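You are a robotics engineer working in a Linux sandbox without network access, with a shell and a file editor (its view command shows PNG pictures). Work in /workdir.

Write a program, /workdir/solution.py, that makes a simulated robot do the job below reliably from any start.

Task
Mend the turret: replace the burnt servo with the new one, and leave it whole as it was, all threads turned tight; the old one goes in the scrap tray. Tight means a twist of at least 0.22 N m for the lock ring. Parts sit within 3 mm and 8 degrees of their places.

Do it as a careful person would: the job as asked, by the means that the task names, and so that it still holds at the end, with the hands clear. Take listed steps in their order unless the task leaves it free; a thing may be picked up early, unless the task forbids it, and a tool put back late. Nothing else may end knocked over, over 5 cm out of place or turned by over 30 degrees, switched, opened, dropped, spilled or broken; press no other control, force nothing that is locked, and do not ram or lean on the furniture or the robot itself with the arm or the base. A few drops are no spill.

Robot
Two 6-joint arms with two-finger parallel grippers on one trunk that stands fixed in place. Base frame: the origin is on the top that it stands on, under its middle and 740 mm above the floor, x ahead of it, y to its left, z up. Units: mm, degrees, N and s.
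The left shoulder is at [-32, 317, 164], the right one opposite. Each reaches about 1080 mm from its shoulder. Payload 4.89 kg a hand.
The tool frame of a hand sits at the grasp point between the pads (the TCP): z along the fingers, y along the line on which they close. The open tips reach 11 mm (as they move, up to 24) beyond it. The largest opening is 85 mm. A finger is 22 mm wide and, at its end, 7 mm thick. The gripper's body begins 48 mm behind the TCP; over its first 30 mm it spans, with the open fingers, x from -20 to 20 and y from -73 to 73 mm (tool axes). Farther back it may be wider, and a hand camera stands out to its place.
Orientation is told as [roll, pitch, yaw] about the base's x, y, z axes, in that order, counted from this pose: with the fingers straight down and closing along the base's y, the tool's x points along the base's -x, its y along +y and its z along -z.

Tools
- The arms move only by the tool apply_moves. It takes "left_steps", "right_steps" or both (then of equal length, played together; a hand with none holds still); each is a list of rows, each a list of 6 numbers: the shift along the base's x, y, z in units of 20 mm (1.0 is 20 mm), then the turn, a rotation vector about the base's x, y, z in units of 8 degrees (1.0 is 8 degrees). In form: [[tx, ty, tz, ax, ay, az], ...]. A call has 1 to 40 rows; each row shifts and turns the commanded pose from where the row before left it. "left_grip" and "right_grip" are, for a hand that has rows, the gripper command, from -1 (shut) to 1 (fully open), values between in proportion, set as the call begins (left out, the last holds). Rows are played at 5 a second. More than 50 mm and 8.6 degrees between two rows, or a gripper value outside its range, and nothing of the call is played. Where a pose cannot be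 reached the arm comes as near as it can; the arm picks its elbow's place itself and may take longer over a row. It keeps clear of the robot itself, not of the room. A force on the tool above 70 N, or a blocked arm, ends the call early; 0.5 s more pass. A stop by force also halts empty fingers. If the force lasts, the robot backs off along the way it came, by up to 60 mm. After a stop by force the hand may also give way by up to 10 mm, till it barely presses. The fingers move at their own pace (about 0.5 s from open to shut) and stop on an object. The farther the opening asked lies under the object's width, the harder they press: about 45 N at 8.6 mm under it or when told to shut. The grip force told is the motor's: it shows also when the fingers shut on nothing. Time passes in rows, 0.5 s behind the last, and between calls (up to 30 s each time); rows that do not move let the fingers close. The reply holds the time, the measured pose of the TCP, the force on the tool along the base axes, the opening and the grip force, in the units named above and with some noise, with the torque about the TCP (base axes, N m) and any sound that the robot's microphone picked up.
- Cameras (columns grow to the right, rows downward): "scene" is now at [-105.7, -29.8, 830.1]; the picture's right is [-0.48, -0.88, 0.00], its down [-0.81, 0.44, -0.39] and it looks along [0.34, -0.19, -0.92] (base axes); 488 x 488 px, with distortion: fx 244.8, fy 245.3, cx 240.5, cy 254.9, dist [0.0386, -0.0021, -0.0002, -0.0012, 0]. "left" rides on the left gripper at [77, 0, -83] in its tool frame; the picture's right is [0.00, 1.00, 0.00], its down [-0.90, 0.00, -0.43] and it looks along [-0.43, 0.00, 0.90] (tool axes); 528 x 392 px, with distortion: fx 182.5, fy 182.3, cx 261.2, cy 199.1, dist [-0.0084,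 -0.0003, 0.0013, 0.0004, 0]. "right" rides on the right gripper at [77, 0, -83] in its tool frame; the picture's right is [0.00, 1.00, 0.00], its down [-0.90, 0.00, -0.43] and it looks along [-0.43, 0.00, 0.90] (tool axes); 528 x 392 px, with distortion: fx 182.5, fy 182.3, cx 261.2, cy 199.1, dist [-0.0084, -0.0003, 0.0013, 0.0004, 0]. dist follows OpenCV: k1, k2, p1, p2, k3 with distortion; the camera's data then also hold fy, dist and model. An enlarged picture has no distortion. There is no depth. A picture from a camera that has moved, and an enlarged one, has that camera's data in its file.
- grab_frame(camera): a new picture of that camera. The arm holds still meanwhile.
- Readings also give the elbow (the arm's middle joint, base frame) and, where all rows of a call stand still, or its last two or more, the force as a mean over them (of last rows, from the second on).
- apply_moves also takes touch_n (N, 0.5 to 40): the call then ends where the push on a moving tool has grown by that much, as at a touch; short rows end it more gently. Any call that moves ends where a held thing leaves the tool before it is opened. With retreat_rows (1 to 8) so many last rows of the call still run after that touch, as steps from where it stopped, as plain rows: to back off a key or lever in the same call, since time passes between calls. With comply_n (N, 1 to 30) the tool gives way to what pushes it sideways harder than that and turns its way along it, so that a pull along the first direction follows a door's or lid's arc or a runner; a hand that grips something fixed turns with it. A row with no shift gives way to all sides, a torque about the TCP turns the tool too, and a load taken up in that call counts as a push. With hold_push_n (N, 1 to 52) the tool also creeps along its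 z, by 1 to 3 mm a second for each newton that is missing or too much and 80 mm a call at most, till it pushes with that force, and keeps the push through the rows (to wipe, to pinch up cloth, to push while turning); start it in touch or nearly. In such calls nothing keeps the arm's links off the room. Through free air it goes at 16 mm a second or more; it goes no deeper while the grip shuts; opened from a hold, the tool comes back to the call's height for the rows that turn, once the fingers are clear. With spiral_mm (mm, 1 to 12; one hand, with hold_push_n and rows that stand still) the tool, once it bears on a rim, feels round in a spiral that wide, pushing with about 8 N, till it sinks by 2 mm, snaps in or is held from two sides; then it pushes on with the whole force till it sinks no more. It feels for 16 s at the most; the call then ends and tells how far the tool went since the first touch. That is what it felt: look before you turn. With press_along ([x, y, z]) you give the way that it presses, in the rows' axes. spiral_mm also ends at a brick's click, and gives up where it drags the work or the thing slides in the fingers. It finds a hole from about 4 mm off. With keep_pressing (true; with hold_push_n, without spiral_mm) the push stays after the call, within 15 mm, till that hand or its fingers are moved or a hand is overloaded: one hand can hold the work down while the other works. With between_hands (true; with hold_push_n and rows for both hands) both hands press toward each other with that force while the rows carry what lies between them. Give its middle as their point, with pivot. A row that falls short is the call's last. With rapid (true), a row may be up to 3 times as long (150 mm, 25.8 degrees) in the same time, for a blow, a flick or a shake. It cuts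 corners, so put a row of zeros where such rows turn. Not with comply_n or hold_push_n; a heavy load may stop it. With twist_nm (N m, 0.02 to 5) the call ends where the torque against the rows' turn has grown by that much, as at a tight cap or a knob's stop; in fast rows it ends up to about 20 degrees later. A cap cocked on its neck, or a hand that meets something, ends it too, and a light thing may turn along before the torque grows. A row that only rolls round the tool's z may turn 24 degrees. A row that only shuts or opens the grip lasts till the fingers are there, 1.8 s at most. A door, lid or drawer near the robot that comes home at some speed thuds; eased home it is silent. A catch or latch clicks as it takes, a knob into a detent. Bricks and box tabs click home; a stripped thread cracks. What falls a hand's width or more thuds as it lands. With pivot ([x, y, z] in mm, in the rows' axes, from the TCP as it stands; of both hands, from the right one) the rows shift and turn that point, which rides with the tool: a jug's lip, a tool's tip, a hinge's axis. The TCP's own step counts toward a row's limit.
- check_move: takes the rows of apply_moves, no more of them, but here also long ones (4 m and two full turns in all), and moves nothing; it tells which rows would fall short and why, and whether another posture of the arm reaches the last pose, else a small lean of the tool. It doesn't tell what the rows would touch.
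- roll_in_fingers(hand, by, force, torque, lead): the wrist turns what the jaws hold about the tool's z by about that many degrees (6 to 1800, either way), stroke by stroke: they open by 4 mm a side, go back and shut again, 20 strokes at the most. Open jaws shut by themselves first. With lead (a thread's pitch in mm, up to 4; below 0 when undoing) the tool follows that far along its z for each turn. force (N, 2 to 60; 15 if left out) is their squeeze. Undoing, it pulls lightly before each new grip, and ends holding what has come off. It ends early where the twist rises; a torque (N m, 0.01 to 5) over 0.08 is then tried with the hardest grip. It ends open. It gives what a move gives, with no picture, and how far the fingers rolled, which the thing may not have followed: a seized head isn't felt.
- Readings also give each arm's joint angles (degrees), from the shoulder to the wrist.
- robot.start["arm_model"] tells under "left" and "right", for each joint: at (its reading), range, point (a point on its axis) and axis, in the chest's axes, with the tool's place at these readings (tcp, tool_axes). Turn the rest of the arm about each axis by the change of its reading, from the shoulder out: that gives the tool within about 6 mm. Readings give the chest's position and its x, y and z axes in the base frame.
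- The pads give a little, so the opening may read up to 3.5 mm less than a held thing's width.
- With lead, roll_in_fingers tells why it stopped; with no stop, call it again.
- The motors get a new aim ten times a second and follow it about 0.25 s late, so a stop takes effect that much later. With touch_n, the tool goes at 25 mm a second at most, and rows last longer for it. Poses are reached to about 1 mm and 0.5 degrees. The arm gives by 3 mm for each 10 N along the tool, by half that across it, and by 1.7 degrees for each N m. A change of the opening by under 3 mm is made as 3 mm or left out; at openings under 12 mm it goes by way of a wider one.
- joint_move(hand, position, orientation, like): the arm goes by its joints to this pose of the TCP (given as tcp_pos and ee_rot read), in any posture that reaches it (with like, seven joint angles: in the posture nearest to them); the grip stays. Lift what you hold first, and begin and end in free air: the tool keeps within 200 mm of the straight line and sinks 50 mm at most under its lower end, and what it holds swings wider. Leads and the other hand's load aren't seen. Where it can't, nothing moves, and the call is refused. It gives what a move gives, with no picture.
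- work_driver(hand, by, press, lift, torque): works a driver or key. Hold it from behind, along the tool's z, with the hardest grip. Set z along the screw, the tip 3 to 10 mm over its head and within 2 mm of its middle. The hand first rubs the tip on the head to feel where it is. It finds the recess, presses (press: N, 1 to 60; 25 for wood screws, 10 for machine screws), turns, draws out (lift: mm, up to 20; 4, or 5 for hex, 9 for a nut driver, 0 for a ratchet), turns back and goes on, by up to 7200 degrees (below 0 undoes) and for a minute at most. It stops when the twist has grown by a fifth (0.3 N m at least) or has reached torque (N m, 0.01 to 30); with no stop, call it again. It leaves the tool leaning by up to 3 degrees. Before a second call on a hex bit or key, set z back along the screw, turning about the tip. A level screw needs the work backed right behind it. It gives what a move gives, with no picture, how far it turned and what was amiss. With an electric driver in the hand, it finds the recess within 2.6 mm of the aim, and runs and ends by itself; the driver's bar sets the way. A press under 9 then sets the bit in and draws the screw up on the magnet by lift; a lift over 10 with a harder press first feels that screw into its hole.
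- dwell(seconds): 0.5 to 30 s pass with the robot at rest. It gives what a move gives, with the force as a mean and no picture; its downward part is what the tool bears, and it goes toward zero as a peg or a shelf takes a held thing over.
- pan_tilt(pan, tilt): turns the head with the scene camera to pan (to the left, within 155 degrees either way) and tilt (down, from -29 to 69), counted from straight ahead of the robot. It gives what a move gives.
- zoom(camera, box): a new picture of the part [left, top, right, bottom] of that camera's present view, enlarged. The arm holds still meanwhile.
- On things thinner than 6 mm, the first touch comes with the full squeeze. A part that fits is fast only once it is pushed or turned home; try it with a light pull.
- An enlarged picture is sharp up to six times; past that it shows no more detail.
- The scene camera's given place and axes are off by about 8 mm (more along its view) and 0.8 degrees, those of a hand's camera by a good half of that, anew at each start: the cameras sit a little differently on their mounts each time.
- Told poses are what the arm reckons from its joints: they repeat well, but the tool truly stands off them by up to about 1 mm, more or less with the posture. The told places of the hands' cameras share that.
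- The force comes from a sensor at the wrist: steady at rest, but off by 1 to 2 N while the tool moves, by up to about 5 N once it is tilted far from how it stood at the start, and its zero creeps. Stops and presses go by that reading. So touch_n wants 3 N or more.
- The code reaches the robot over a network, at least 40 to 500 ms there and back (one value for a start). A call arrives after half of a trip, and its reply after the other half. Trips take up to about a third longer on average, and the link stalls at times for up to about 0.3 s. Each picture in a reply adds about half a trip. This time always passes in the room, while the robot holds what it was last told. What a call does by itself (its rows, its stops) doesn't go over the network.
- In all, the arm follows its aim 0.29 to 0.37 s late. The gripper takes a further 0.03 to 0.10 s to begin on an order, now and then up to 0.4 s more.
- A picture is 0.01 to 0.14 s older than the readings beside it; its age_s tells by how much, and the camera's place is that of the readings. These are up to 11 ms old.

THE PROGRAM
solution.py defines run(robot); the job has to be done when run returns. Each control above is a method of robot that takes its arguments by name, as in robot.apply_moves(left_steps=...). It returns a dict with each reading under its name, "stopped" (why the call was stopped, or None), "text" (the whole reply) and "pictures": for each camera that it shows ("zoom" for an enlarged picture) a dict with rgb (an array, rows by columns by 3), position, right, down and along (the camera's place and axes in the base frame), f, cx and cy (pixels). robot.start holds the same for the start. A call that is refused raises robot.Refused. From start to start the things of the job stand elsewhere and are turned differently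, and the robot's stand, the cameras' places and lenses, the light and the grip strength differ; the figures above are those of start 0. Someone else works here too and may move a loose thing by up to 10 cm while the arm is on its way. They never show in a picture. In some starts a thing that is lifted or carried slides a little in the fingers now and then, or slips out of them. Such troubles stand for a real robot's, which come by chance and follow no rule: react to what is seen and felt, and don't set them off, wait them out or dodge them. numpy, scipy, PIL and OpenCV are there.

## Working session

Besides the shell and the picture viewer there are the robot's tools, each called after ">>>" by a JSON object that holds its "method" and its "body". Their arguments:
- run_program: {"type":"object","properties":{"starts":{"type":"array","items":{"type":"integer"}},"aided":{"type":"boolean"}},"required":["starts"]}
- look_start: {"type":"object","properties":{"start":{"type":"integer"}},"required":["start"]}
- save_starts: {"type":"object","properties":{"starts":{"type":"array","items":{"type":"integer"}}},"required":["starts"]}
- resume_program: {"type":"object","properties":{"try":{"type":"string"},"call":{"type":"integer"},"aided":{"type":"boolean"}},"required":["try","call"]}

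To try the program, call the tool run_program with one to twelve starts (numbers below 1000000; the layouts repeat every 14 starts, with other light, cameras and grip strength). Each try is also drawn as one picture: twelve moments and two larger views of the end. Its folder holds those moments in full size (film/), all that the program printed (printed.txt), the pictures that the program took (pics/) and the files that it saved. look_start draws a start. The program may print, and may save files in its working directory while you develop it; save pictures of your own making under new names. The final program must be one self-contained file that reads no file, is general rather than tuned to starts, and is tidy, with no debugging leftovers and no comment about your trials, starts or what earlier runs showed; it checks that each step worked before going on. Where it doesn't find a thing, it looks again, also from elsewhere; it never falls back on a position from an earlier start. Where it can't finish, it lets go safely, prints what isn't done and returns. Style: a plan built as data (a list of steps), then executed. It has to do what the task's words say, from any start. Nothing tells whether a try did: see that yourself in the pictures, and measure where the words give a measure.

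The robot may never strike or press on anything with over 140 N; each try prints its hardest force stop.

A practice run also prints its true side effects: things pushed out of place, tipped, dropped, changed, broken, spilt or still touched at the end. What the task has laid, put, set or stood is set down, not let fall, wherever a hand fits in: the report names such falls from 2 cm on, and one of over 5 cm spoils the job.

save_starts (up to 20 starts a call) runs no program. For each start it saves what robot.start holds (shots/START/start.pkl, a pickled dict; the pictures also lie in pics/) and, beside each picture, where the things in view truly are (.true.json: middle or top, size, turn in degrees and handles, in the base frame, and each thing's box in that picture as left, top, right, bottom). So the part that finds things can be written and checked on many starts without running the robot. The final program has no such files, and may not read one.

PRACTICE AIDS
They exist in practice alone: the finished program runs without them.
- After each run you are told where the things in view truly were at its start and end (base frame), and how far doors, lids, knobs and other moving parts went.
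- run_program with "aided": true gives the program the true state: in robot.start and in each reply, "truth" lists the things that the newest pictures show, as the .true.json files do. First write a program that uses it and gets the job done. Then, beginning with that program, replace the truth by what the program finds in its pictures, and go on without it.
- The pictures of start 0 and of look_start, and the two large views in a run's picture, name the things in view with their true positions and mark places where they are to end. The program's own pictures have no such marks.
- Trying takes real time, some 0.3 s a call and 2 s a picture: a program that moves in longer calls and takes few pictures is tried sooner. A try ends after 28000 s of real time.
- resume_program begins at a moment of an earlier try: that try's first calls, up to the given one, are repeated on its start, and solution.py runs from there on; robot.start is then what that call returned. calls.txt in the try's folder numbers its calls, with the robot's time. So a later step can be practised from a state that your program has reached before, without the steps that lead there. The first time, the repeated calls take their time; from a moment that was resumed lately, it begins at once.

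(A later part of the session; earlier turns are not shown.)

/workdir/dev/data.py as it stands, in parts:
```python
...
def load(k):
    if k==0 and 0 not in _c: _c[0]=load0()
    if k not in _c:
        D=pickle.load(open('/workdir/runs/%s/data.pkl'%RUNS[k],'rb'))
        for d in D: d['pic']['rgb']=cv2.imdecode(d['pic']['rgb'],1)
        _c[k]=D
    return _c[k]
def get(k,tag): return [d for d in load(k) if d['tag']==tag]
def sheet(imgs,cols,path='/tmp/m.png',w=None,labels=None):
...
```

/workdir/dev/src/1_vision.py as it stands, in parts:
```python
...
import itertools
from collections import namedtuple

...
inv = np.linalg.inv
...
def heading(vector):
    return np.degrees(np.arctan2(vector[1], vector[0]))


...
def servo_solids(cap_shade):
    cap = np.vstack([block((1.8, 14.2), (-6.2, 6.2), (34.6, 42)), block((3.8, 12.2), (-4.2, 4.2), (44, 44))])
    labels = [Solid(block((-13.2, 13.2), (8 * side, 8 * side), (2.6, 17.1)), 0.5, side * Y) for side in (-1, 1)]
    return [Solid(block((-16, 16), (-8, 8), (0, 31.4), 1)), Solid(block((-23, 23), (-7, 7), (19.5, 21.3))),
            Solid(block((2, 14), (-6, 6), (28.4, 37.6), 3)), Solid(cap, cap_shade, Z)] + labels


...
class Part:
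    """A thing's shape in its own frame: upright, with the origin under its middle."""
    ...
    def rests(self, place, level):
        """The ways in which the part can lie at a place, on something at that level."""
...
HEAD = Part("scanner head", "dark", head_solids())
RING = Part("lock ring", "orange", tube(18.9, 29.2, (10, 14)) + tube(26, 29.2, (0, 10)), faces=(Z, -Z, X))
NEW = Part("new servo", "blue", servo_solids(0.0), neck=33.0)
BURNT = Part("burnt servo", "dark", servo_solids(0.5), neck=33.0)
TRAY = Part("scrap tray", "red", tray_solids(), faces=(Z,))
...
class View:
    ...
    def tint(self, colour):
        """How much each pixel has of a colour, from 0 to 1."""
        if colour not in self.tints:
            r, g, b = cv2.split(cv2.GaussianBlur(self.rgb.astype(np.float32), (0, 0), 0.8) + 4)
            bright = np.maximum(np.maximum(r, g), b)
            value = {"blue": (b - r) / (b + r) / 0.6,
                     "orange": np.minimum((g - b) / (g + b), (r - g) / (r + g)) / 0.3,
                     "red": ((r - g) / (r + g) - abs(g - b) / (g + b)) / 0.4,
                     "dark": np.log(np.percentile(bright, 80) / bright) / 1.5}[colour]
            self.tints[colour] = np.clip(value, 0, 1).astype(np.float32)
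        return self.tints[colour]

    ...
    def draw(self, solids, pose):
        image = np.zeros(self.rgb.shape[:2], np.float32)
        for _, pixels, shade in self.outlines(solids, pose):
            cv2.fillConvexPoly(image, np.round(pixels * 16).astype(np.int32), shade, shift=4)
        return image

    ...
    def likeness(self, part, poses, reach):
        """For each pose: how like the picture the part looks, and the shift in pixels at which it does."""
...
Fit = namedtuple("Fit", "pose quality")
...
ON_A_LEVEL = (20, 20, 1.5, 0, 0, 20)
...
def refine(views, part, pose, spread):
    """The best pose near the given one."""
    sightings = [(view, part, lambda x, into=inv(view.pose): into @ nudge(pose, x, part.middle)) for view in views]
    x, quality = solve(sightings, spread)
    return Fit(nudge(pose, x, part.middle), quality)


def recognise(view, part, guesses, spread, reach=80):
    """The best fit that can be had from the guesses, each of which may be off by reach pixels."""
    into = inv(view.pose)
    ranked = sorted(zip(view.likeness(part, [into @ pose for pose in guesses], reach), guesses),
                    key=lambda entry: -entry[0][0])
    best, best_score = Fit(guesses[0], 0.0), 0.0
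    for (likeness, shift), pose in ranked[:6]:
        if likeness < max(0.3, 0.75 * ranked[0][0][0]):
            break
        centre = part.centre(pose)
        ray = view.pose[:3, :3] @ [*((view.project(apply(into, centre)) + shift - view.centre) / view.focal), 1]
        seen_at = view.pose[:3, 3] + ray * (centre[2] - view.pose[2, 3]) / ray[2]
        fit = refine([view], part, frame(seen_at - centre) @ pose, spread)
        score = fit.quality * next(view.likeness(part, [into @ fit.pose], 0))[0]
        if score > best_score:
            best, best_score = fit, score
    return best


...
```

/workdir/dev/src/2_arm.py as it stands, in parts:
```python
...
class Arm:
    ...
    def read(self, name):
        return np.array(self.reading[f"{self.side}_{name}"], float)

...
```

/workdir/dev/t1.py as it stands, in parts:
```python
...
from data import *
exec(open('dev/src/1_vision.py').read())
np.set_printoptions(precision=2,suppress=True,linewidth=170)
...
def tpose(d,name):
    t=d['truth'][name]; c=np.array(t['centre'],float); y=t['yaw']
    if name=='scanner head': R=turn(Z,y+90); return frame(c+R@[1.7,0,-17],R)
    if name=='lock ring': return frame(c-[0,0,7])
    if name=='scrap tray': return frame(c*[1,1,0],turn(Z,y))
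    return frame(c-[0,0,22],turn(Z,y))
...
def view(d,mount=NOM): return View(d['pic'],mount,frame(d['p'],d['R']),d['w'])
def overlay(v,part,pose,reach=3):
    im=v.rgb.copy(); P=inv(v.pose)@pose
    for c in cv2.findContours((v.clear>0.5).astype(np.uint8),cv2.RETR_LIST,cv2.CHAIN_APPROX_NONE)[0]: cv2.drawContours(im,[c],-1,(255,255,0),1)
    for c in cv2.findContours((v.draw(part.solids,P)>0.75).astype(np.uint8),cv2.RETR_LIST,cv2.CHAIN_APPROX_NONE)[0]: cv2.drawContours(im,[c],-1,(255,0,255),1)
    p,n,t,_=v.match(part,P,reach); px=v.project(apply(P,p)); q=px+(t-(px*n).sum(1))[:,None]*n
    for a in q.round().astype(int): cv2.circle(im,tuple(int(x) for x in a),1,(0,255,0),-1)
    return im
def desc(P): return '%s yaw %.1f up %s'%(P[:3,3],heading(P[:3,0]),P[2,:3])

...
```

View /tmp/m.png

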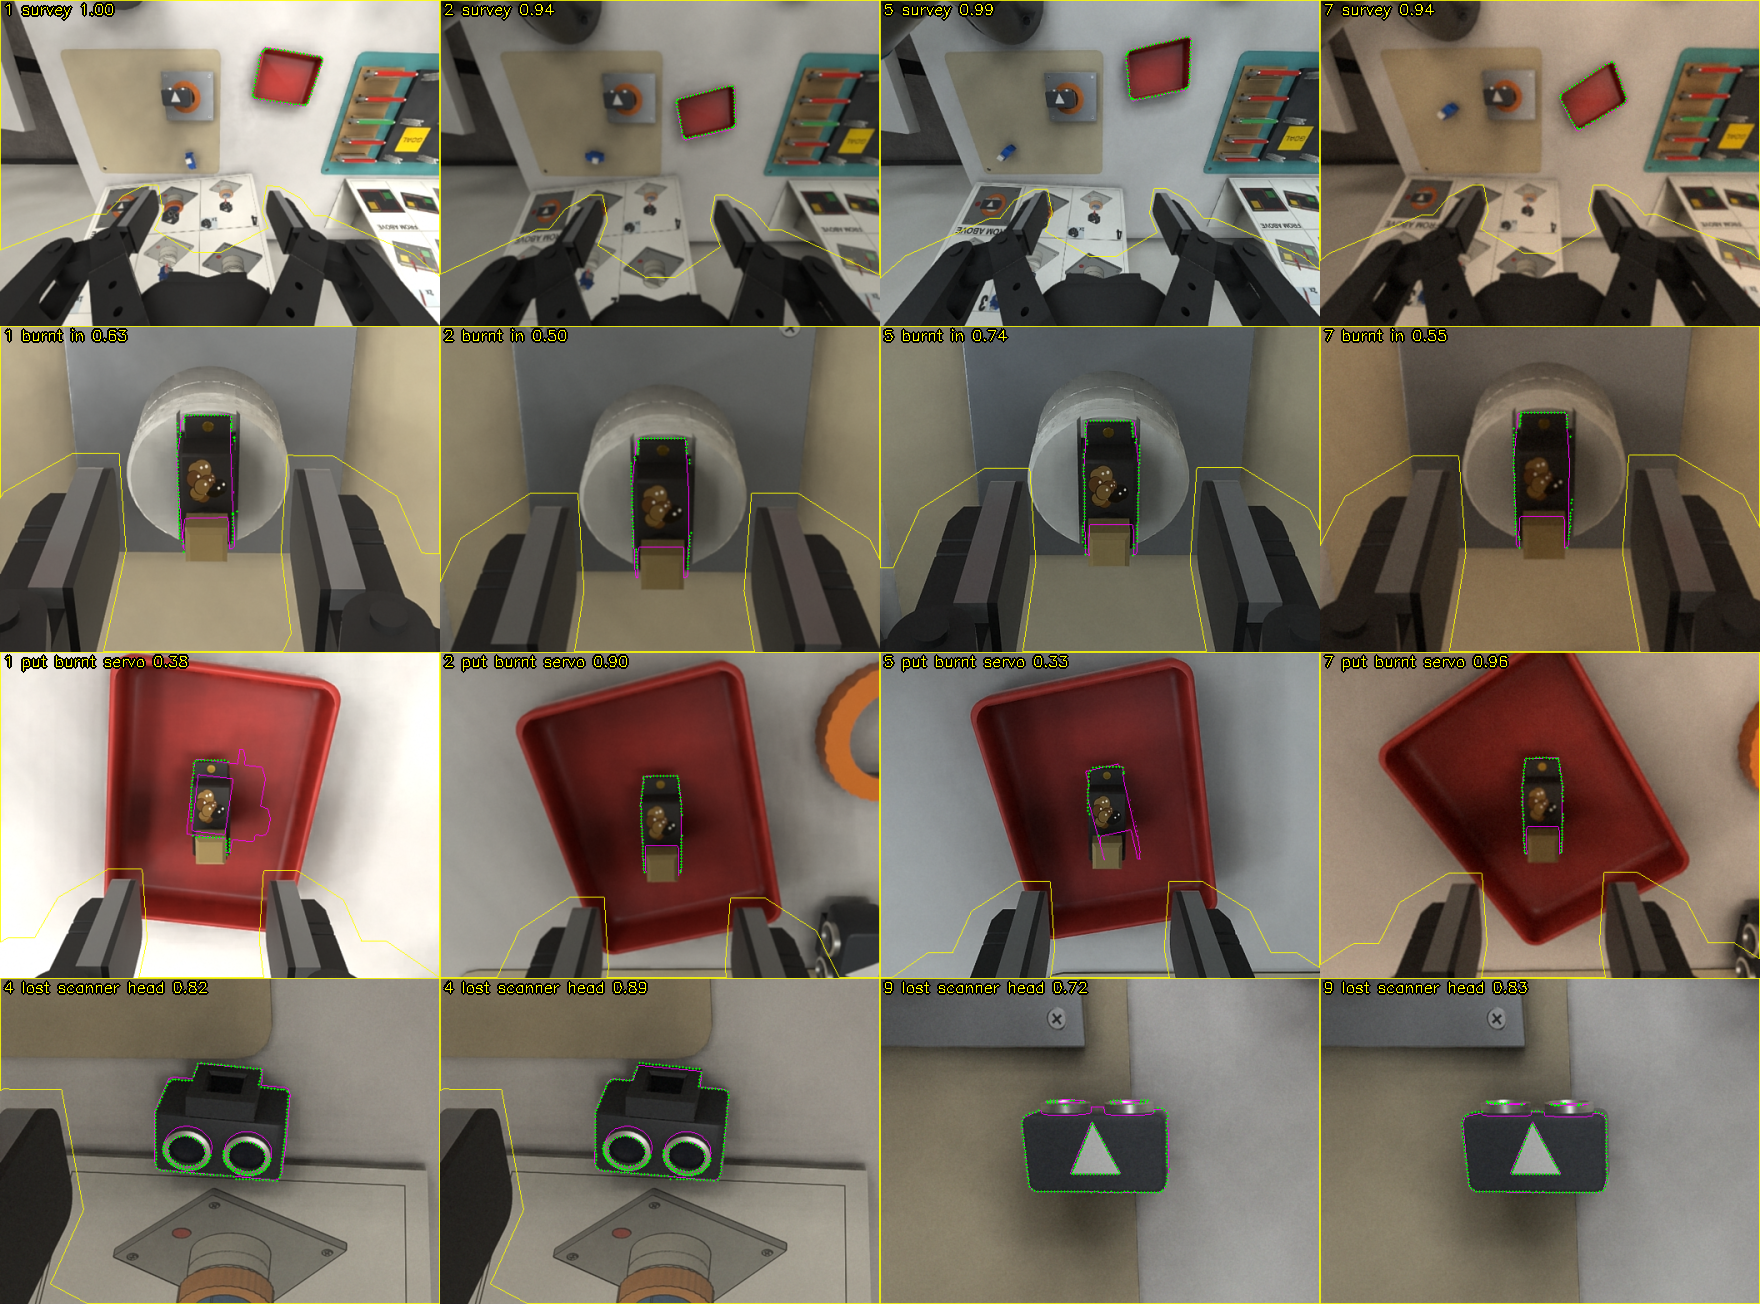

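```bash
cd /workdir; cat > dev/t5.py <<'E'
exec(open('dev/t1.py').read().split("if __name__")[0]); MOUNTS=pickle.load(open('dev/mounts.pkl','rb'))
ims=[]
for k in (1,5,2):
    d=get(k,'put burnt servo')[0]; v=view(d,MOUNTS[k]); c=np.array(d['truth']['burnt servo']['centre'],float)
    G=list(BURNT.rests(c+[6,-5,0],4)); into=inv(v.pose)
    R=sorted(zip(v.likeness(BURNT,[into@p for p in G],80),G),key=lambda e:-e[0][0])
    for i,((s,sh),p) in enumerate(R[:40]):
        if i<8 or p[2,2]>.9: print(k,i,'%.2f'%s,sh,desc(p))
    P=tpose(d,'burnt servo'); print('true',next(v.likeness(BURNT,[into@P],10)),refine([v],BURNT,P,ON_A_LEVEL).quality)
    ims+=[v.rgb,np.dstack([(v.tint('dark')*255).astype(np.uint8)]*3),np.dstack([(v.draw(BURNT.solids,into@P)*255).astype(np.uint8)]*3)]
sheet(ims,3,w=440)
E
python dev/t5.py
```

```text
1 0 0.68 [ -4. -16.] [ 233. -106.   12.] yaw -90.0 up [ 0. -1.  0.]
1 1 0.68 [ -4. -16.] [ 233.75 -111.69   12.  ] yaw -75.0 up [ 0. -1.  0.]
1 2 0.65 [ -2. -22.] [ 244.   -125.05   12.  ] yaw 150.0 up [0. 1. 0.]
1 3 0.65 [-4. -8.] [ 233.75 -100.31   12.  ] yaw 75.0 up [0. 1. 0.]
1 4 0.64 [  0. -18.] [ 235.95 -117.     12.  ] yaw -60.0 up [ 0. -1.  0.]
1 5 0.64 [-16. -38.] [ 270.56 -121.56   27.  ] yaw 135.0 up [-1.  0.  0.]
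1 6 0.64 [ -2. -18.] [ 255. -106.    4.] yaw -60.0 up [0. 0. 1.]
1 7 0.64 [-4. -6.] [ 233. -106.   12.] yaw 90.0 up [0. 1. 0.]
1 8 0.64 [  2. -20.] [ 255. -106.    4.] yaw -45.0 up [0. 0. 1.]
1 21 0.63 [-18. -14.] [ 255. -106.    4.] yaw -90.0 up [0. 0. 1.]
1 28 0.61 [-10. -16.] [ 255. -106.    4.] yaw -75.0 up [0. 0. 1.]
1 37 0.61 [ -8. -24.] [ 255. -106.    4.] yaw 135.0 up [0. 0. 1.]
true (0.6415963172912598, array([0., 0.])) 0.9577464788732394
5 0 0.64 [  0. -16.] [ 168. -130.   12.] yaw -90.0 up [ 0. -1.  0.]
5 1 0.63 [ -2. -20.] [ 168.75 -135.69   12.  ] yaw -75.0 up [ 0. -1.  0.]
5 2 0.62 [  0. -14.] [ 168. -130.   12.] yaw 90.0 up [0. 1. 0.]
5 3 0.62 [  2. -22.] [ 190. -130.    4.] yaw -60.0 up [0. 0. 1.]
5 4 0.61 [ -8. -42.] [ 174.44 -145.56   27.  ] yaw -135.0 up [1. 0. 0.]
5 5 0.61 [ -2. -38.] [ 170.95 -141.     27.  ] yaw -150.0 up [1. 0. 0.]
5 6 0.61 [  4. -26.] [ 179.   -149.05   12.  ] yaw 150.0 up [0. 1. 0.]
5 7 0.61 [ -8. -40.] [ 174.44 -145.56   27.  ] yaw 45.0 up [-1.  0.  0.]
5 13 0.60 [  4. -22.] [ 190. -130.    4.] yaw -45.0 up [0. 0. 1.]
5 15 0.60 [-16. -14.] [ 190. -130.    4.] yaw -90.0 up [0. 0. 1.]
5 35 0.58 [ -6. -18.] [ 190. -130.    4.] yaw -75.0 up [0. 0. 1.]
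true (0.6163122653961182, array([0., 0.])) 0.9852941176470589
2 0 0.63 [ -2. -14.] [ 247. -142.   12.] yaw -90.0 up [ 0. -1.  0.]
2 1 0.63 [ -4. -16.] [ 247.75 -147.69   12.  ] yaw -75.0 up [ 0. -1.  0.]
2 2 0.63 [  0. -20.] [ 269. -142.    4.] yaw -60.0 up [0. 0. 1.]
2 3 0.62 [  6. -20.] [ 258.   -122.95   27.  ] yaw -60.0 up [-1.  0.  0.]
2 4 0.61 [-12. -42.] [ 280.   -161.05   27.  ] yaw 120.0 up [-1.  0.  0.]
2 5 0.61 [  4. -22.] [ 269. -142.    4.] yaw -45.0 up [0. 0. 1.]
2 6 0.60 [  6. -22.] [ 258.   -122.95   27.  ] yaw 120.0 up [1. 0. 0.]
2 7 0.60 [ 0. -4.] [ 247. -142.   12.] yaw 90.0 up [0. 1. 0.]
2 13 0.59 [-18. -14.] [ 269. -142.    4.] yaw -90.0 up [0. 0. 1.]
2 14 0.59 [-10. -18.] [ 269. -142.    4.] yaw -75.0 up [0. 0. 1.]
2 19 0.59 [ -6. -22.] [ 269. -142.    4.] yaw 120.0 up [0. 0. 1.]
2 36 0.57 [ -4. -24.] [ 269. -142.    4.] yaw 135.0 up [0. 0. 1.]
true (0.596490204334259, array([ 0., -2.])) 0.8873239436619719
```

View /tmp/m.png

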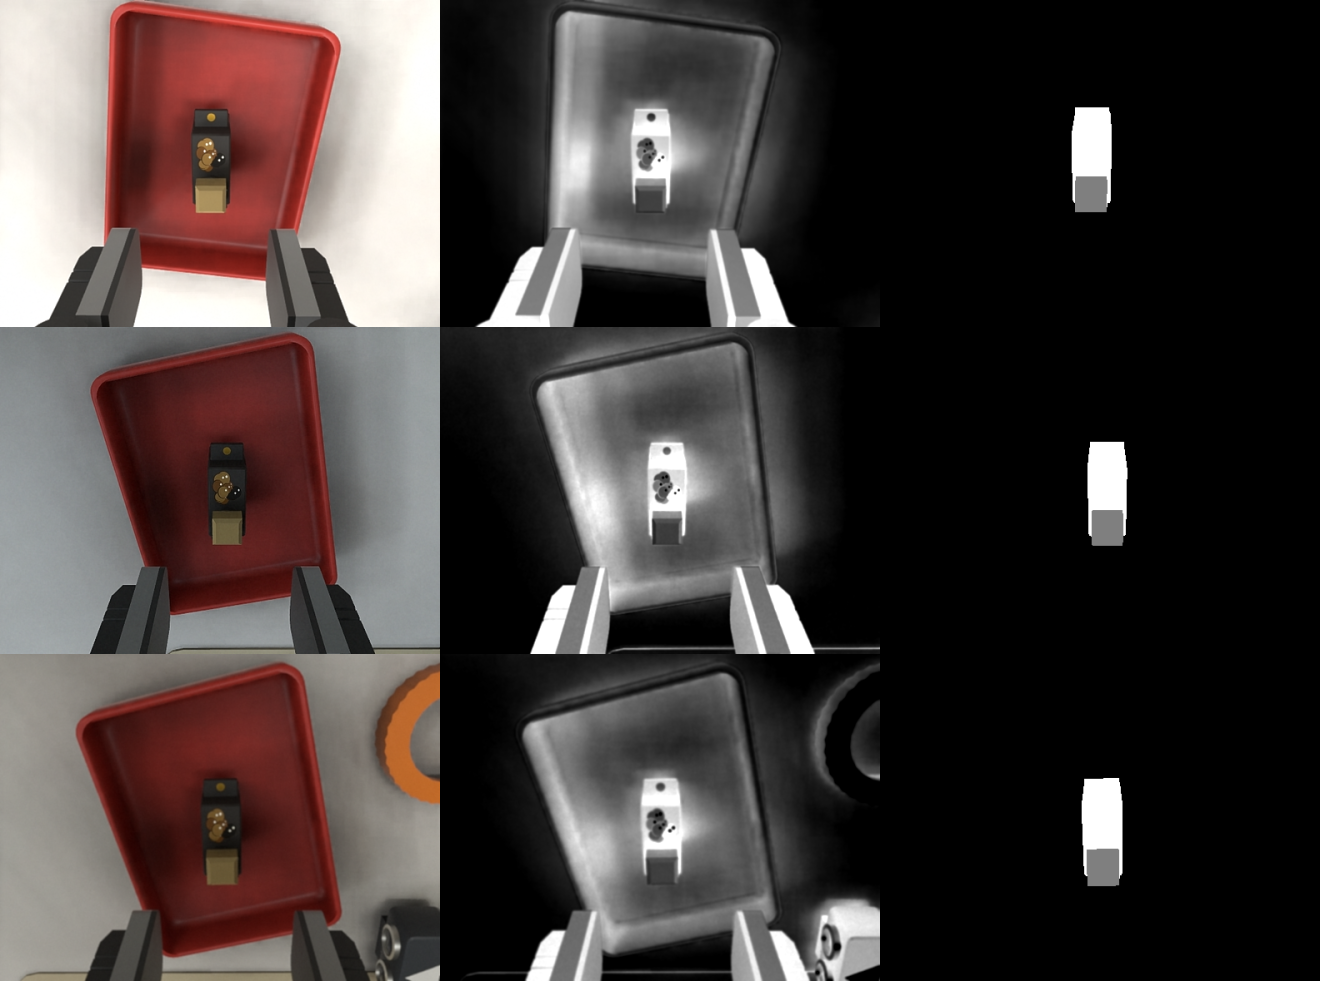

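```bash
cd /workdir; python - <<'E'
import re
p='dev/src/1_vision.py'; s=open(p).read()
s=s.replace('''            bright = np.maximum(np.maximum(r, g), b)
            value = {"blue": (b - r) / (b + r) / 0.6,
                     "orange": np.minimum((g - b) / (g + b), (r - g) / (r + g)) / 0.3,
                     "red": ((r - g) / (r + g) - abs(g - b) / (g + b)) / 0.4,
                     "dark": np.log(np.percentile(bright, 80) / bright) / 1.5}[colour]
''','''            bright = np.maximum(np.maximum(r, g), b)
            red = ((r - g) / (r + g) - abs(g - b) / (g + b)) / 0.4
            dark = np.log(np.percentile(bright, 80) / bright) / 1.5
            value = {"blue": (b - r) / (b + r) / 0.6, "orange": np.minimum((g - b) / (g + b), (r - g) / (r + g)) / 0.3,
                     "red": red, "dark": dark, "sooty": dark * np.clip(1.4 - 2 * red, 0, 1)}[colour]
''')
s=s.replace('''BURNT = Part("burnt servo", "dark", servo_solids(0.5), neck=33.0)''','''BURNT = Part("burnt servo", "sooty", servo_solids(0.5), neck=33.0)''')
s=s.replace('''    best, best_score = Fit(guesses[0], 0.0), 0.0
    for (likeness, shift), pose in ranked[:6]:
        if likeness < max(0.3, 0.75 * ranked[0][0][0]):
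            break
        centre = part.centre(pose)
''','''    best, best_score, tried = Fit(guesses[0], 0.0), 0.0, Counter()
    for (likeness, shift), pose in ranked:
        way_of_lying = tuple(pose[2].round(1))
        tried[way_of_lying] += 1
        if tried[way_of_lying] > 3 or likeness < max(0.3, 0.8 * ranked[0][0][0]):
            continue
        centre = part.centre(pose)
''')
s=s.replace("from collections import namedtuple","from collections import Counter, namedtuple")
open(p,'w').write(s)
E
cat > dev/t4.py <<'E'
exec(open('dev/t1.py').read().split("if __name__")[0]); MOUNTS=pickle.load(open('dev/mounts.pkl','rb'))
ims=[];lab=[]
def test(k,tag,part,levels,i=0,spread=ON_A_LEVEL,off=(6,-5,0),show=True):
    ds=get(k,tag)
    if not ds: return
    d=ds[i]; v=view(d,MOUNTS[k]); tr=d['truth'][part.name]; c=np.array(tr['centre'],float); t=time.time()
    f=recognise(v,part,[p for l in levels for p in part.rests(c+off,l)],spread)
    print(k,tag,'q %.2f'%f.quality,'err',part.centre(f.pose)-c,'yaw %.0f up %.2f'%(heading(f.pose[:3,0]),f.pose[2,2]),'true yaw',tr['yaw'],tr.get('tilt'),'%.1fs'%(time.time()-t))
    if show: ims.append(overlay(v,part,f.pose)); lab.append('%d %s %.2f'%(k,tag,f.quality))
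if __name__=='__main__':
  for tag,part,lv in(('put burnt servo',BURNT,[4]),('burnt in',BURNT,[22.5]),('new in',NEW,[1,22.5,46]),('ring on',RING,[1,35.1,42.6]),('tight',RING,[1,35.1,42.6]),('end',HEAD,[1,58])):
    for k in (1,2,3,5,6,7,8): test(k,tag,part,lv,show=k in(1,5) )
  sheet(ims,4,w=400,labels=lab)
E
python dev/t4.py
```

```text
1 put burnt servo q 0.99 err [-0.17 -1.27 -0.84] yaw -90 up 1.00 true yaw -90.0 0 0.7s
2 put burnt servo q 0.96 err [-0.34 -0.55 -0.81] yaw -89 up 1.00 true yaw -89.0 0 0.3s
3 put burnt servo q 0.99 err [ 0.54 -1.   -0.82] yaw -90 up 1.00 true yaw -90.0 0 0.3s
5 put burnt servo q 0.62 err [ 0.13 -3.15  0.3 ] yaw 90 up 0.00 true yaw -90.0 0 0.6s
6 put burnt servo q 0.99 err [ 0.37  0.4  -0.62] yaw -90 up 1.00 true yaw -90.0 0 0.7s
7 put burnt servo q 0.96 err [ 0.1  -1.16 -1.03] yaw -91 up 1.00 true yaw -90.0 0 0.7s
8 put burnt servo q 0.83 err [ 0.06 -0.39 -0.8 ] yaw -90 up 1.00 true yaw -90.0 0 0.8s
1 burnt in q 0.63 err [ 0.01 -2.22  0.95] yaw -87 up 1.00 true yaw -90.0 0 1.1s
2 burnt in q 0.60 err [ 0.24 -5.27  1.8 ] yaw 91 up 0.00 true yaw -90.0 0 1.1s
3 burnt in q 0.57 err [ 1.07 -2.38  1.4 ] yaw -90 up 1.00 true yaw -90.0 0 1.1s
5 burnt in q 0.74 err [ 0.12 -2.14  1.09] yaw -90 up 1.00 true yaw -90.0 0 1.1s
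6 burnt in q 0.61 err [ 0.2  -1.37  0.47] yaw -90 up 1.00 true yaw -90.0 0 1.1s
7 burnt in q 0.55 err [-0.52 -1.78  1.39] yaw -90 up 1.00 true yaw -90.0 0 1.1s
8 burnt in q 0.57 err [ 0.29 -1.8   1.27] yaw -86 up 1.00 true yaw -90.0 0 1.1s
1 new in q 0.84 err [ 0.07 -0.37  0.69] yaw -90 up 1.00 true yaw -90.0 0 2.0s
2 new in q 0.81 err [-0.07 -0.49  0.17] yaw -91 up 1.00 true yaw -91.0 0 2.0s
3 new in q 0.78 err [-0.22  0.38 -0.11] yaw -90 up 1.00 true yaw -90.0 0 2.0s
5 new in q 0.64 err [-0.82 -2.36  0.53] yaw -90 up 1.00 true yaw -90.0 0 2.6s
6 new in q 0.89 err [ 0.07 -0.04 -0.04] yaw -90 up 1.00 true yaw -90.0 0 2.4s
7 new in q 0.74 err [ 0.19 -0.74  0.39] yaw -91 up 1.00 true yaw -90.0 0 2.2s
8 new in q 0.88 err [ 0.8   0.78 -0.  ] yaw -90 up 1.00 true yaw -90.0 0 2.0s
1 ring on q 0.91 err [-0.41 -0.26  0.75] yaw -0 up 1.00 true yaw -90.0 0 1.3s
2 ring on q 0.85 err [-0.53 -0.16  0.71] yaw 1 up 1.00 true yaw -90.0 0 1.4s
3 ring on q 0.90 err [-0.    0.03  0.47] yaw -0 up 1.00 true yaw -90.0 0 1.4s
5 ring on q 0.90 err [-0.82 -0.06  0.38] yaw 1 up 1.00 true yaw -90.0 0 1.3s
6 ring on q 0.86 err [ 0.09  0.1  -0.37] yaw 0 up 1.00 true yaw -90.0 0 1.3s
7 ring on q 0.86 err [-0.35 -0.17  0.41] yaw -0 up 1.00 true yaw -90.0 0 1.3s
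8 ring on q 0.84 err [0.14 0.51 0.54] yaw 0 up 1.00 true yaw -90.0 0 1.3s
1 tight q 0.86 err [-0.06 -0.7   1.25] yaw -1 up 1.00 true yaw 159.0 0 1.3s
2 tight q 0.87 err [-0.68 -0.04  0.55] yaw -2 up 1.00 true yaw 155.0 0 1.3s
3 tight q 0.89 err [-0.14 -0.28  0.68] yaw -0 up 1.00 true yaw 140.0 0 1.3s
5 tight q 0.85 err [-0.69 -0.66  0.72] yaw -1 up 1.00 true yaw 143.0 0 1.0s
6 tight q 0.86 err [-0.19  0.19 -0.57] yaw 1 up 1.00 true yaw 146.0 0 0.7s
7 tight q 0.87 err [-0.17 -0.32  0.63] yaw -0 up 1.00 true yaw 138.0 0 0.7s
8 tight q 0.86 err [0.29 0.24 0.44] yaw 1 up 1.00 true yaw 142.0 0 0.6s
1 end q 0.87 err [ 2.29 -0.2   0.22] yaw -0 up 1.00 true yaw -90.0 0 0.8s
2 end q 0.85 err [1.95 0.54 0.16] yaw -0 up 1.00 true yaw -90.0 0 0.8s
3 end q 0.88 err [ 2.48  0.27 -0.33] yaw 0 up 1.00 true yaw -90.0 0 0.8s
5 end q 0.90 err [1.48 0.25 0.21] yaw -0 up 1.00 true yaw -90.0 0 0.7s
6 end q 0.85 err [ 2.63  0.78 -0.91] yaw 0 up 1.00 true yaw -90.0 0 0.8s
7 end q 0.83 err [ 2.42 -0.15 -0.17] yaw 0 up 1.00 true yaw -90.0 0 0.9s
8 end q 0.83 err [ 2.82 -0.24 -0.34] yaw -1 up 1.00 true yaw -90.0 0 0.8s
```

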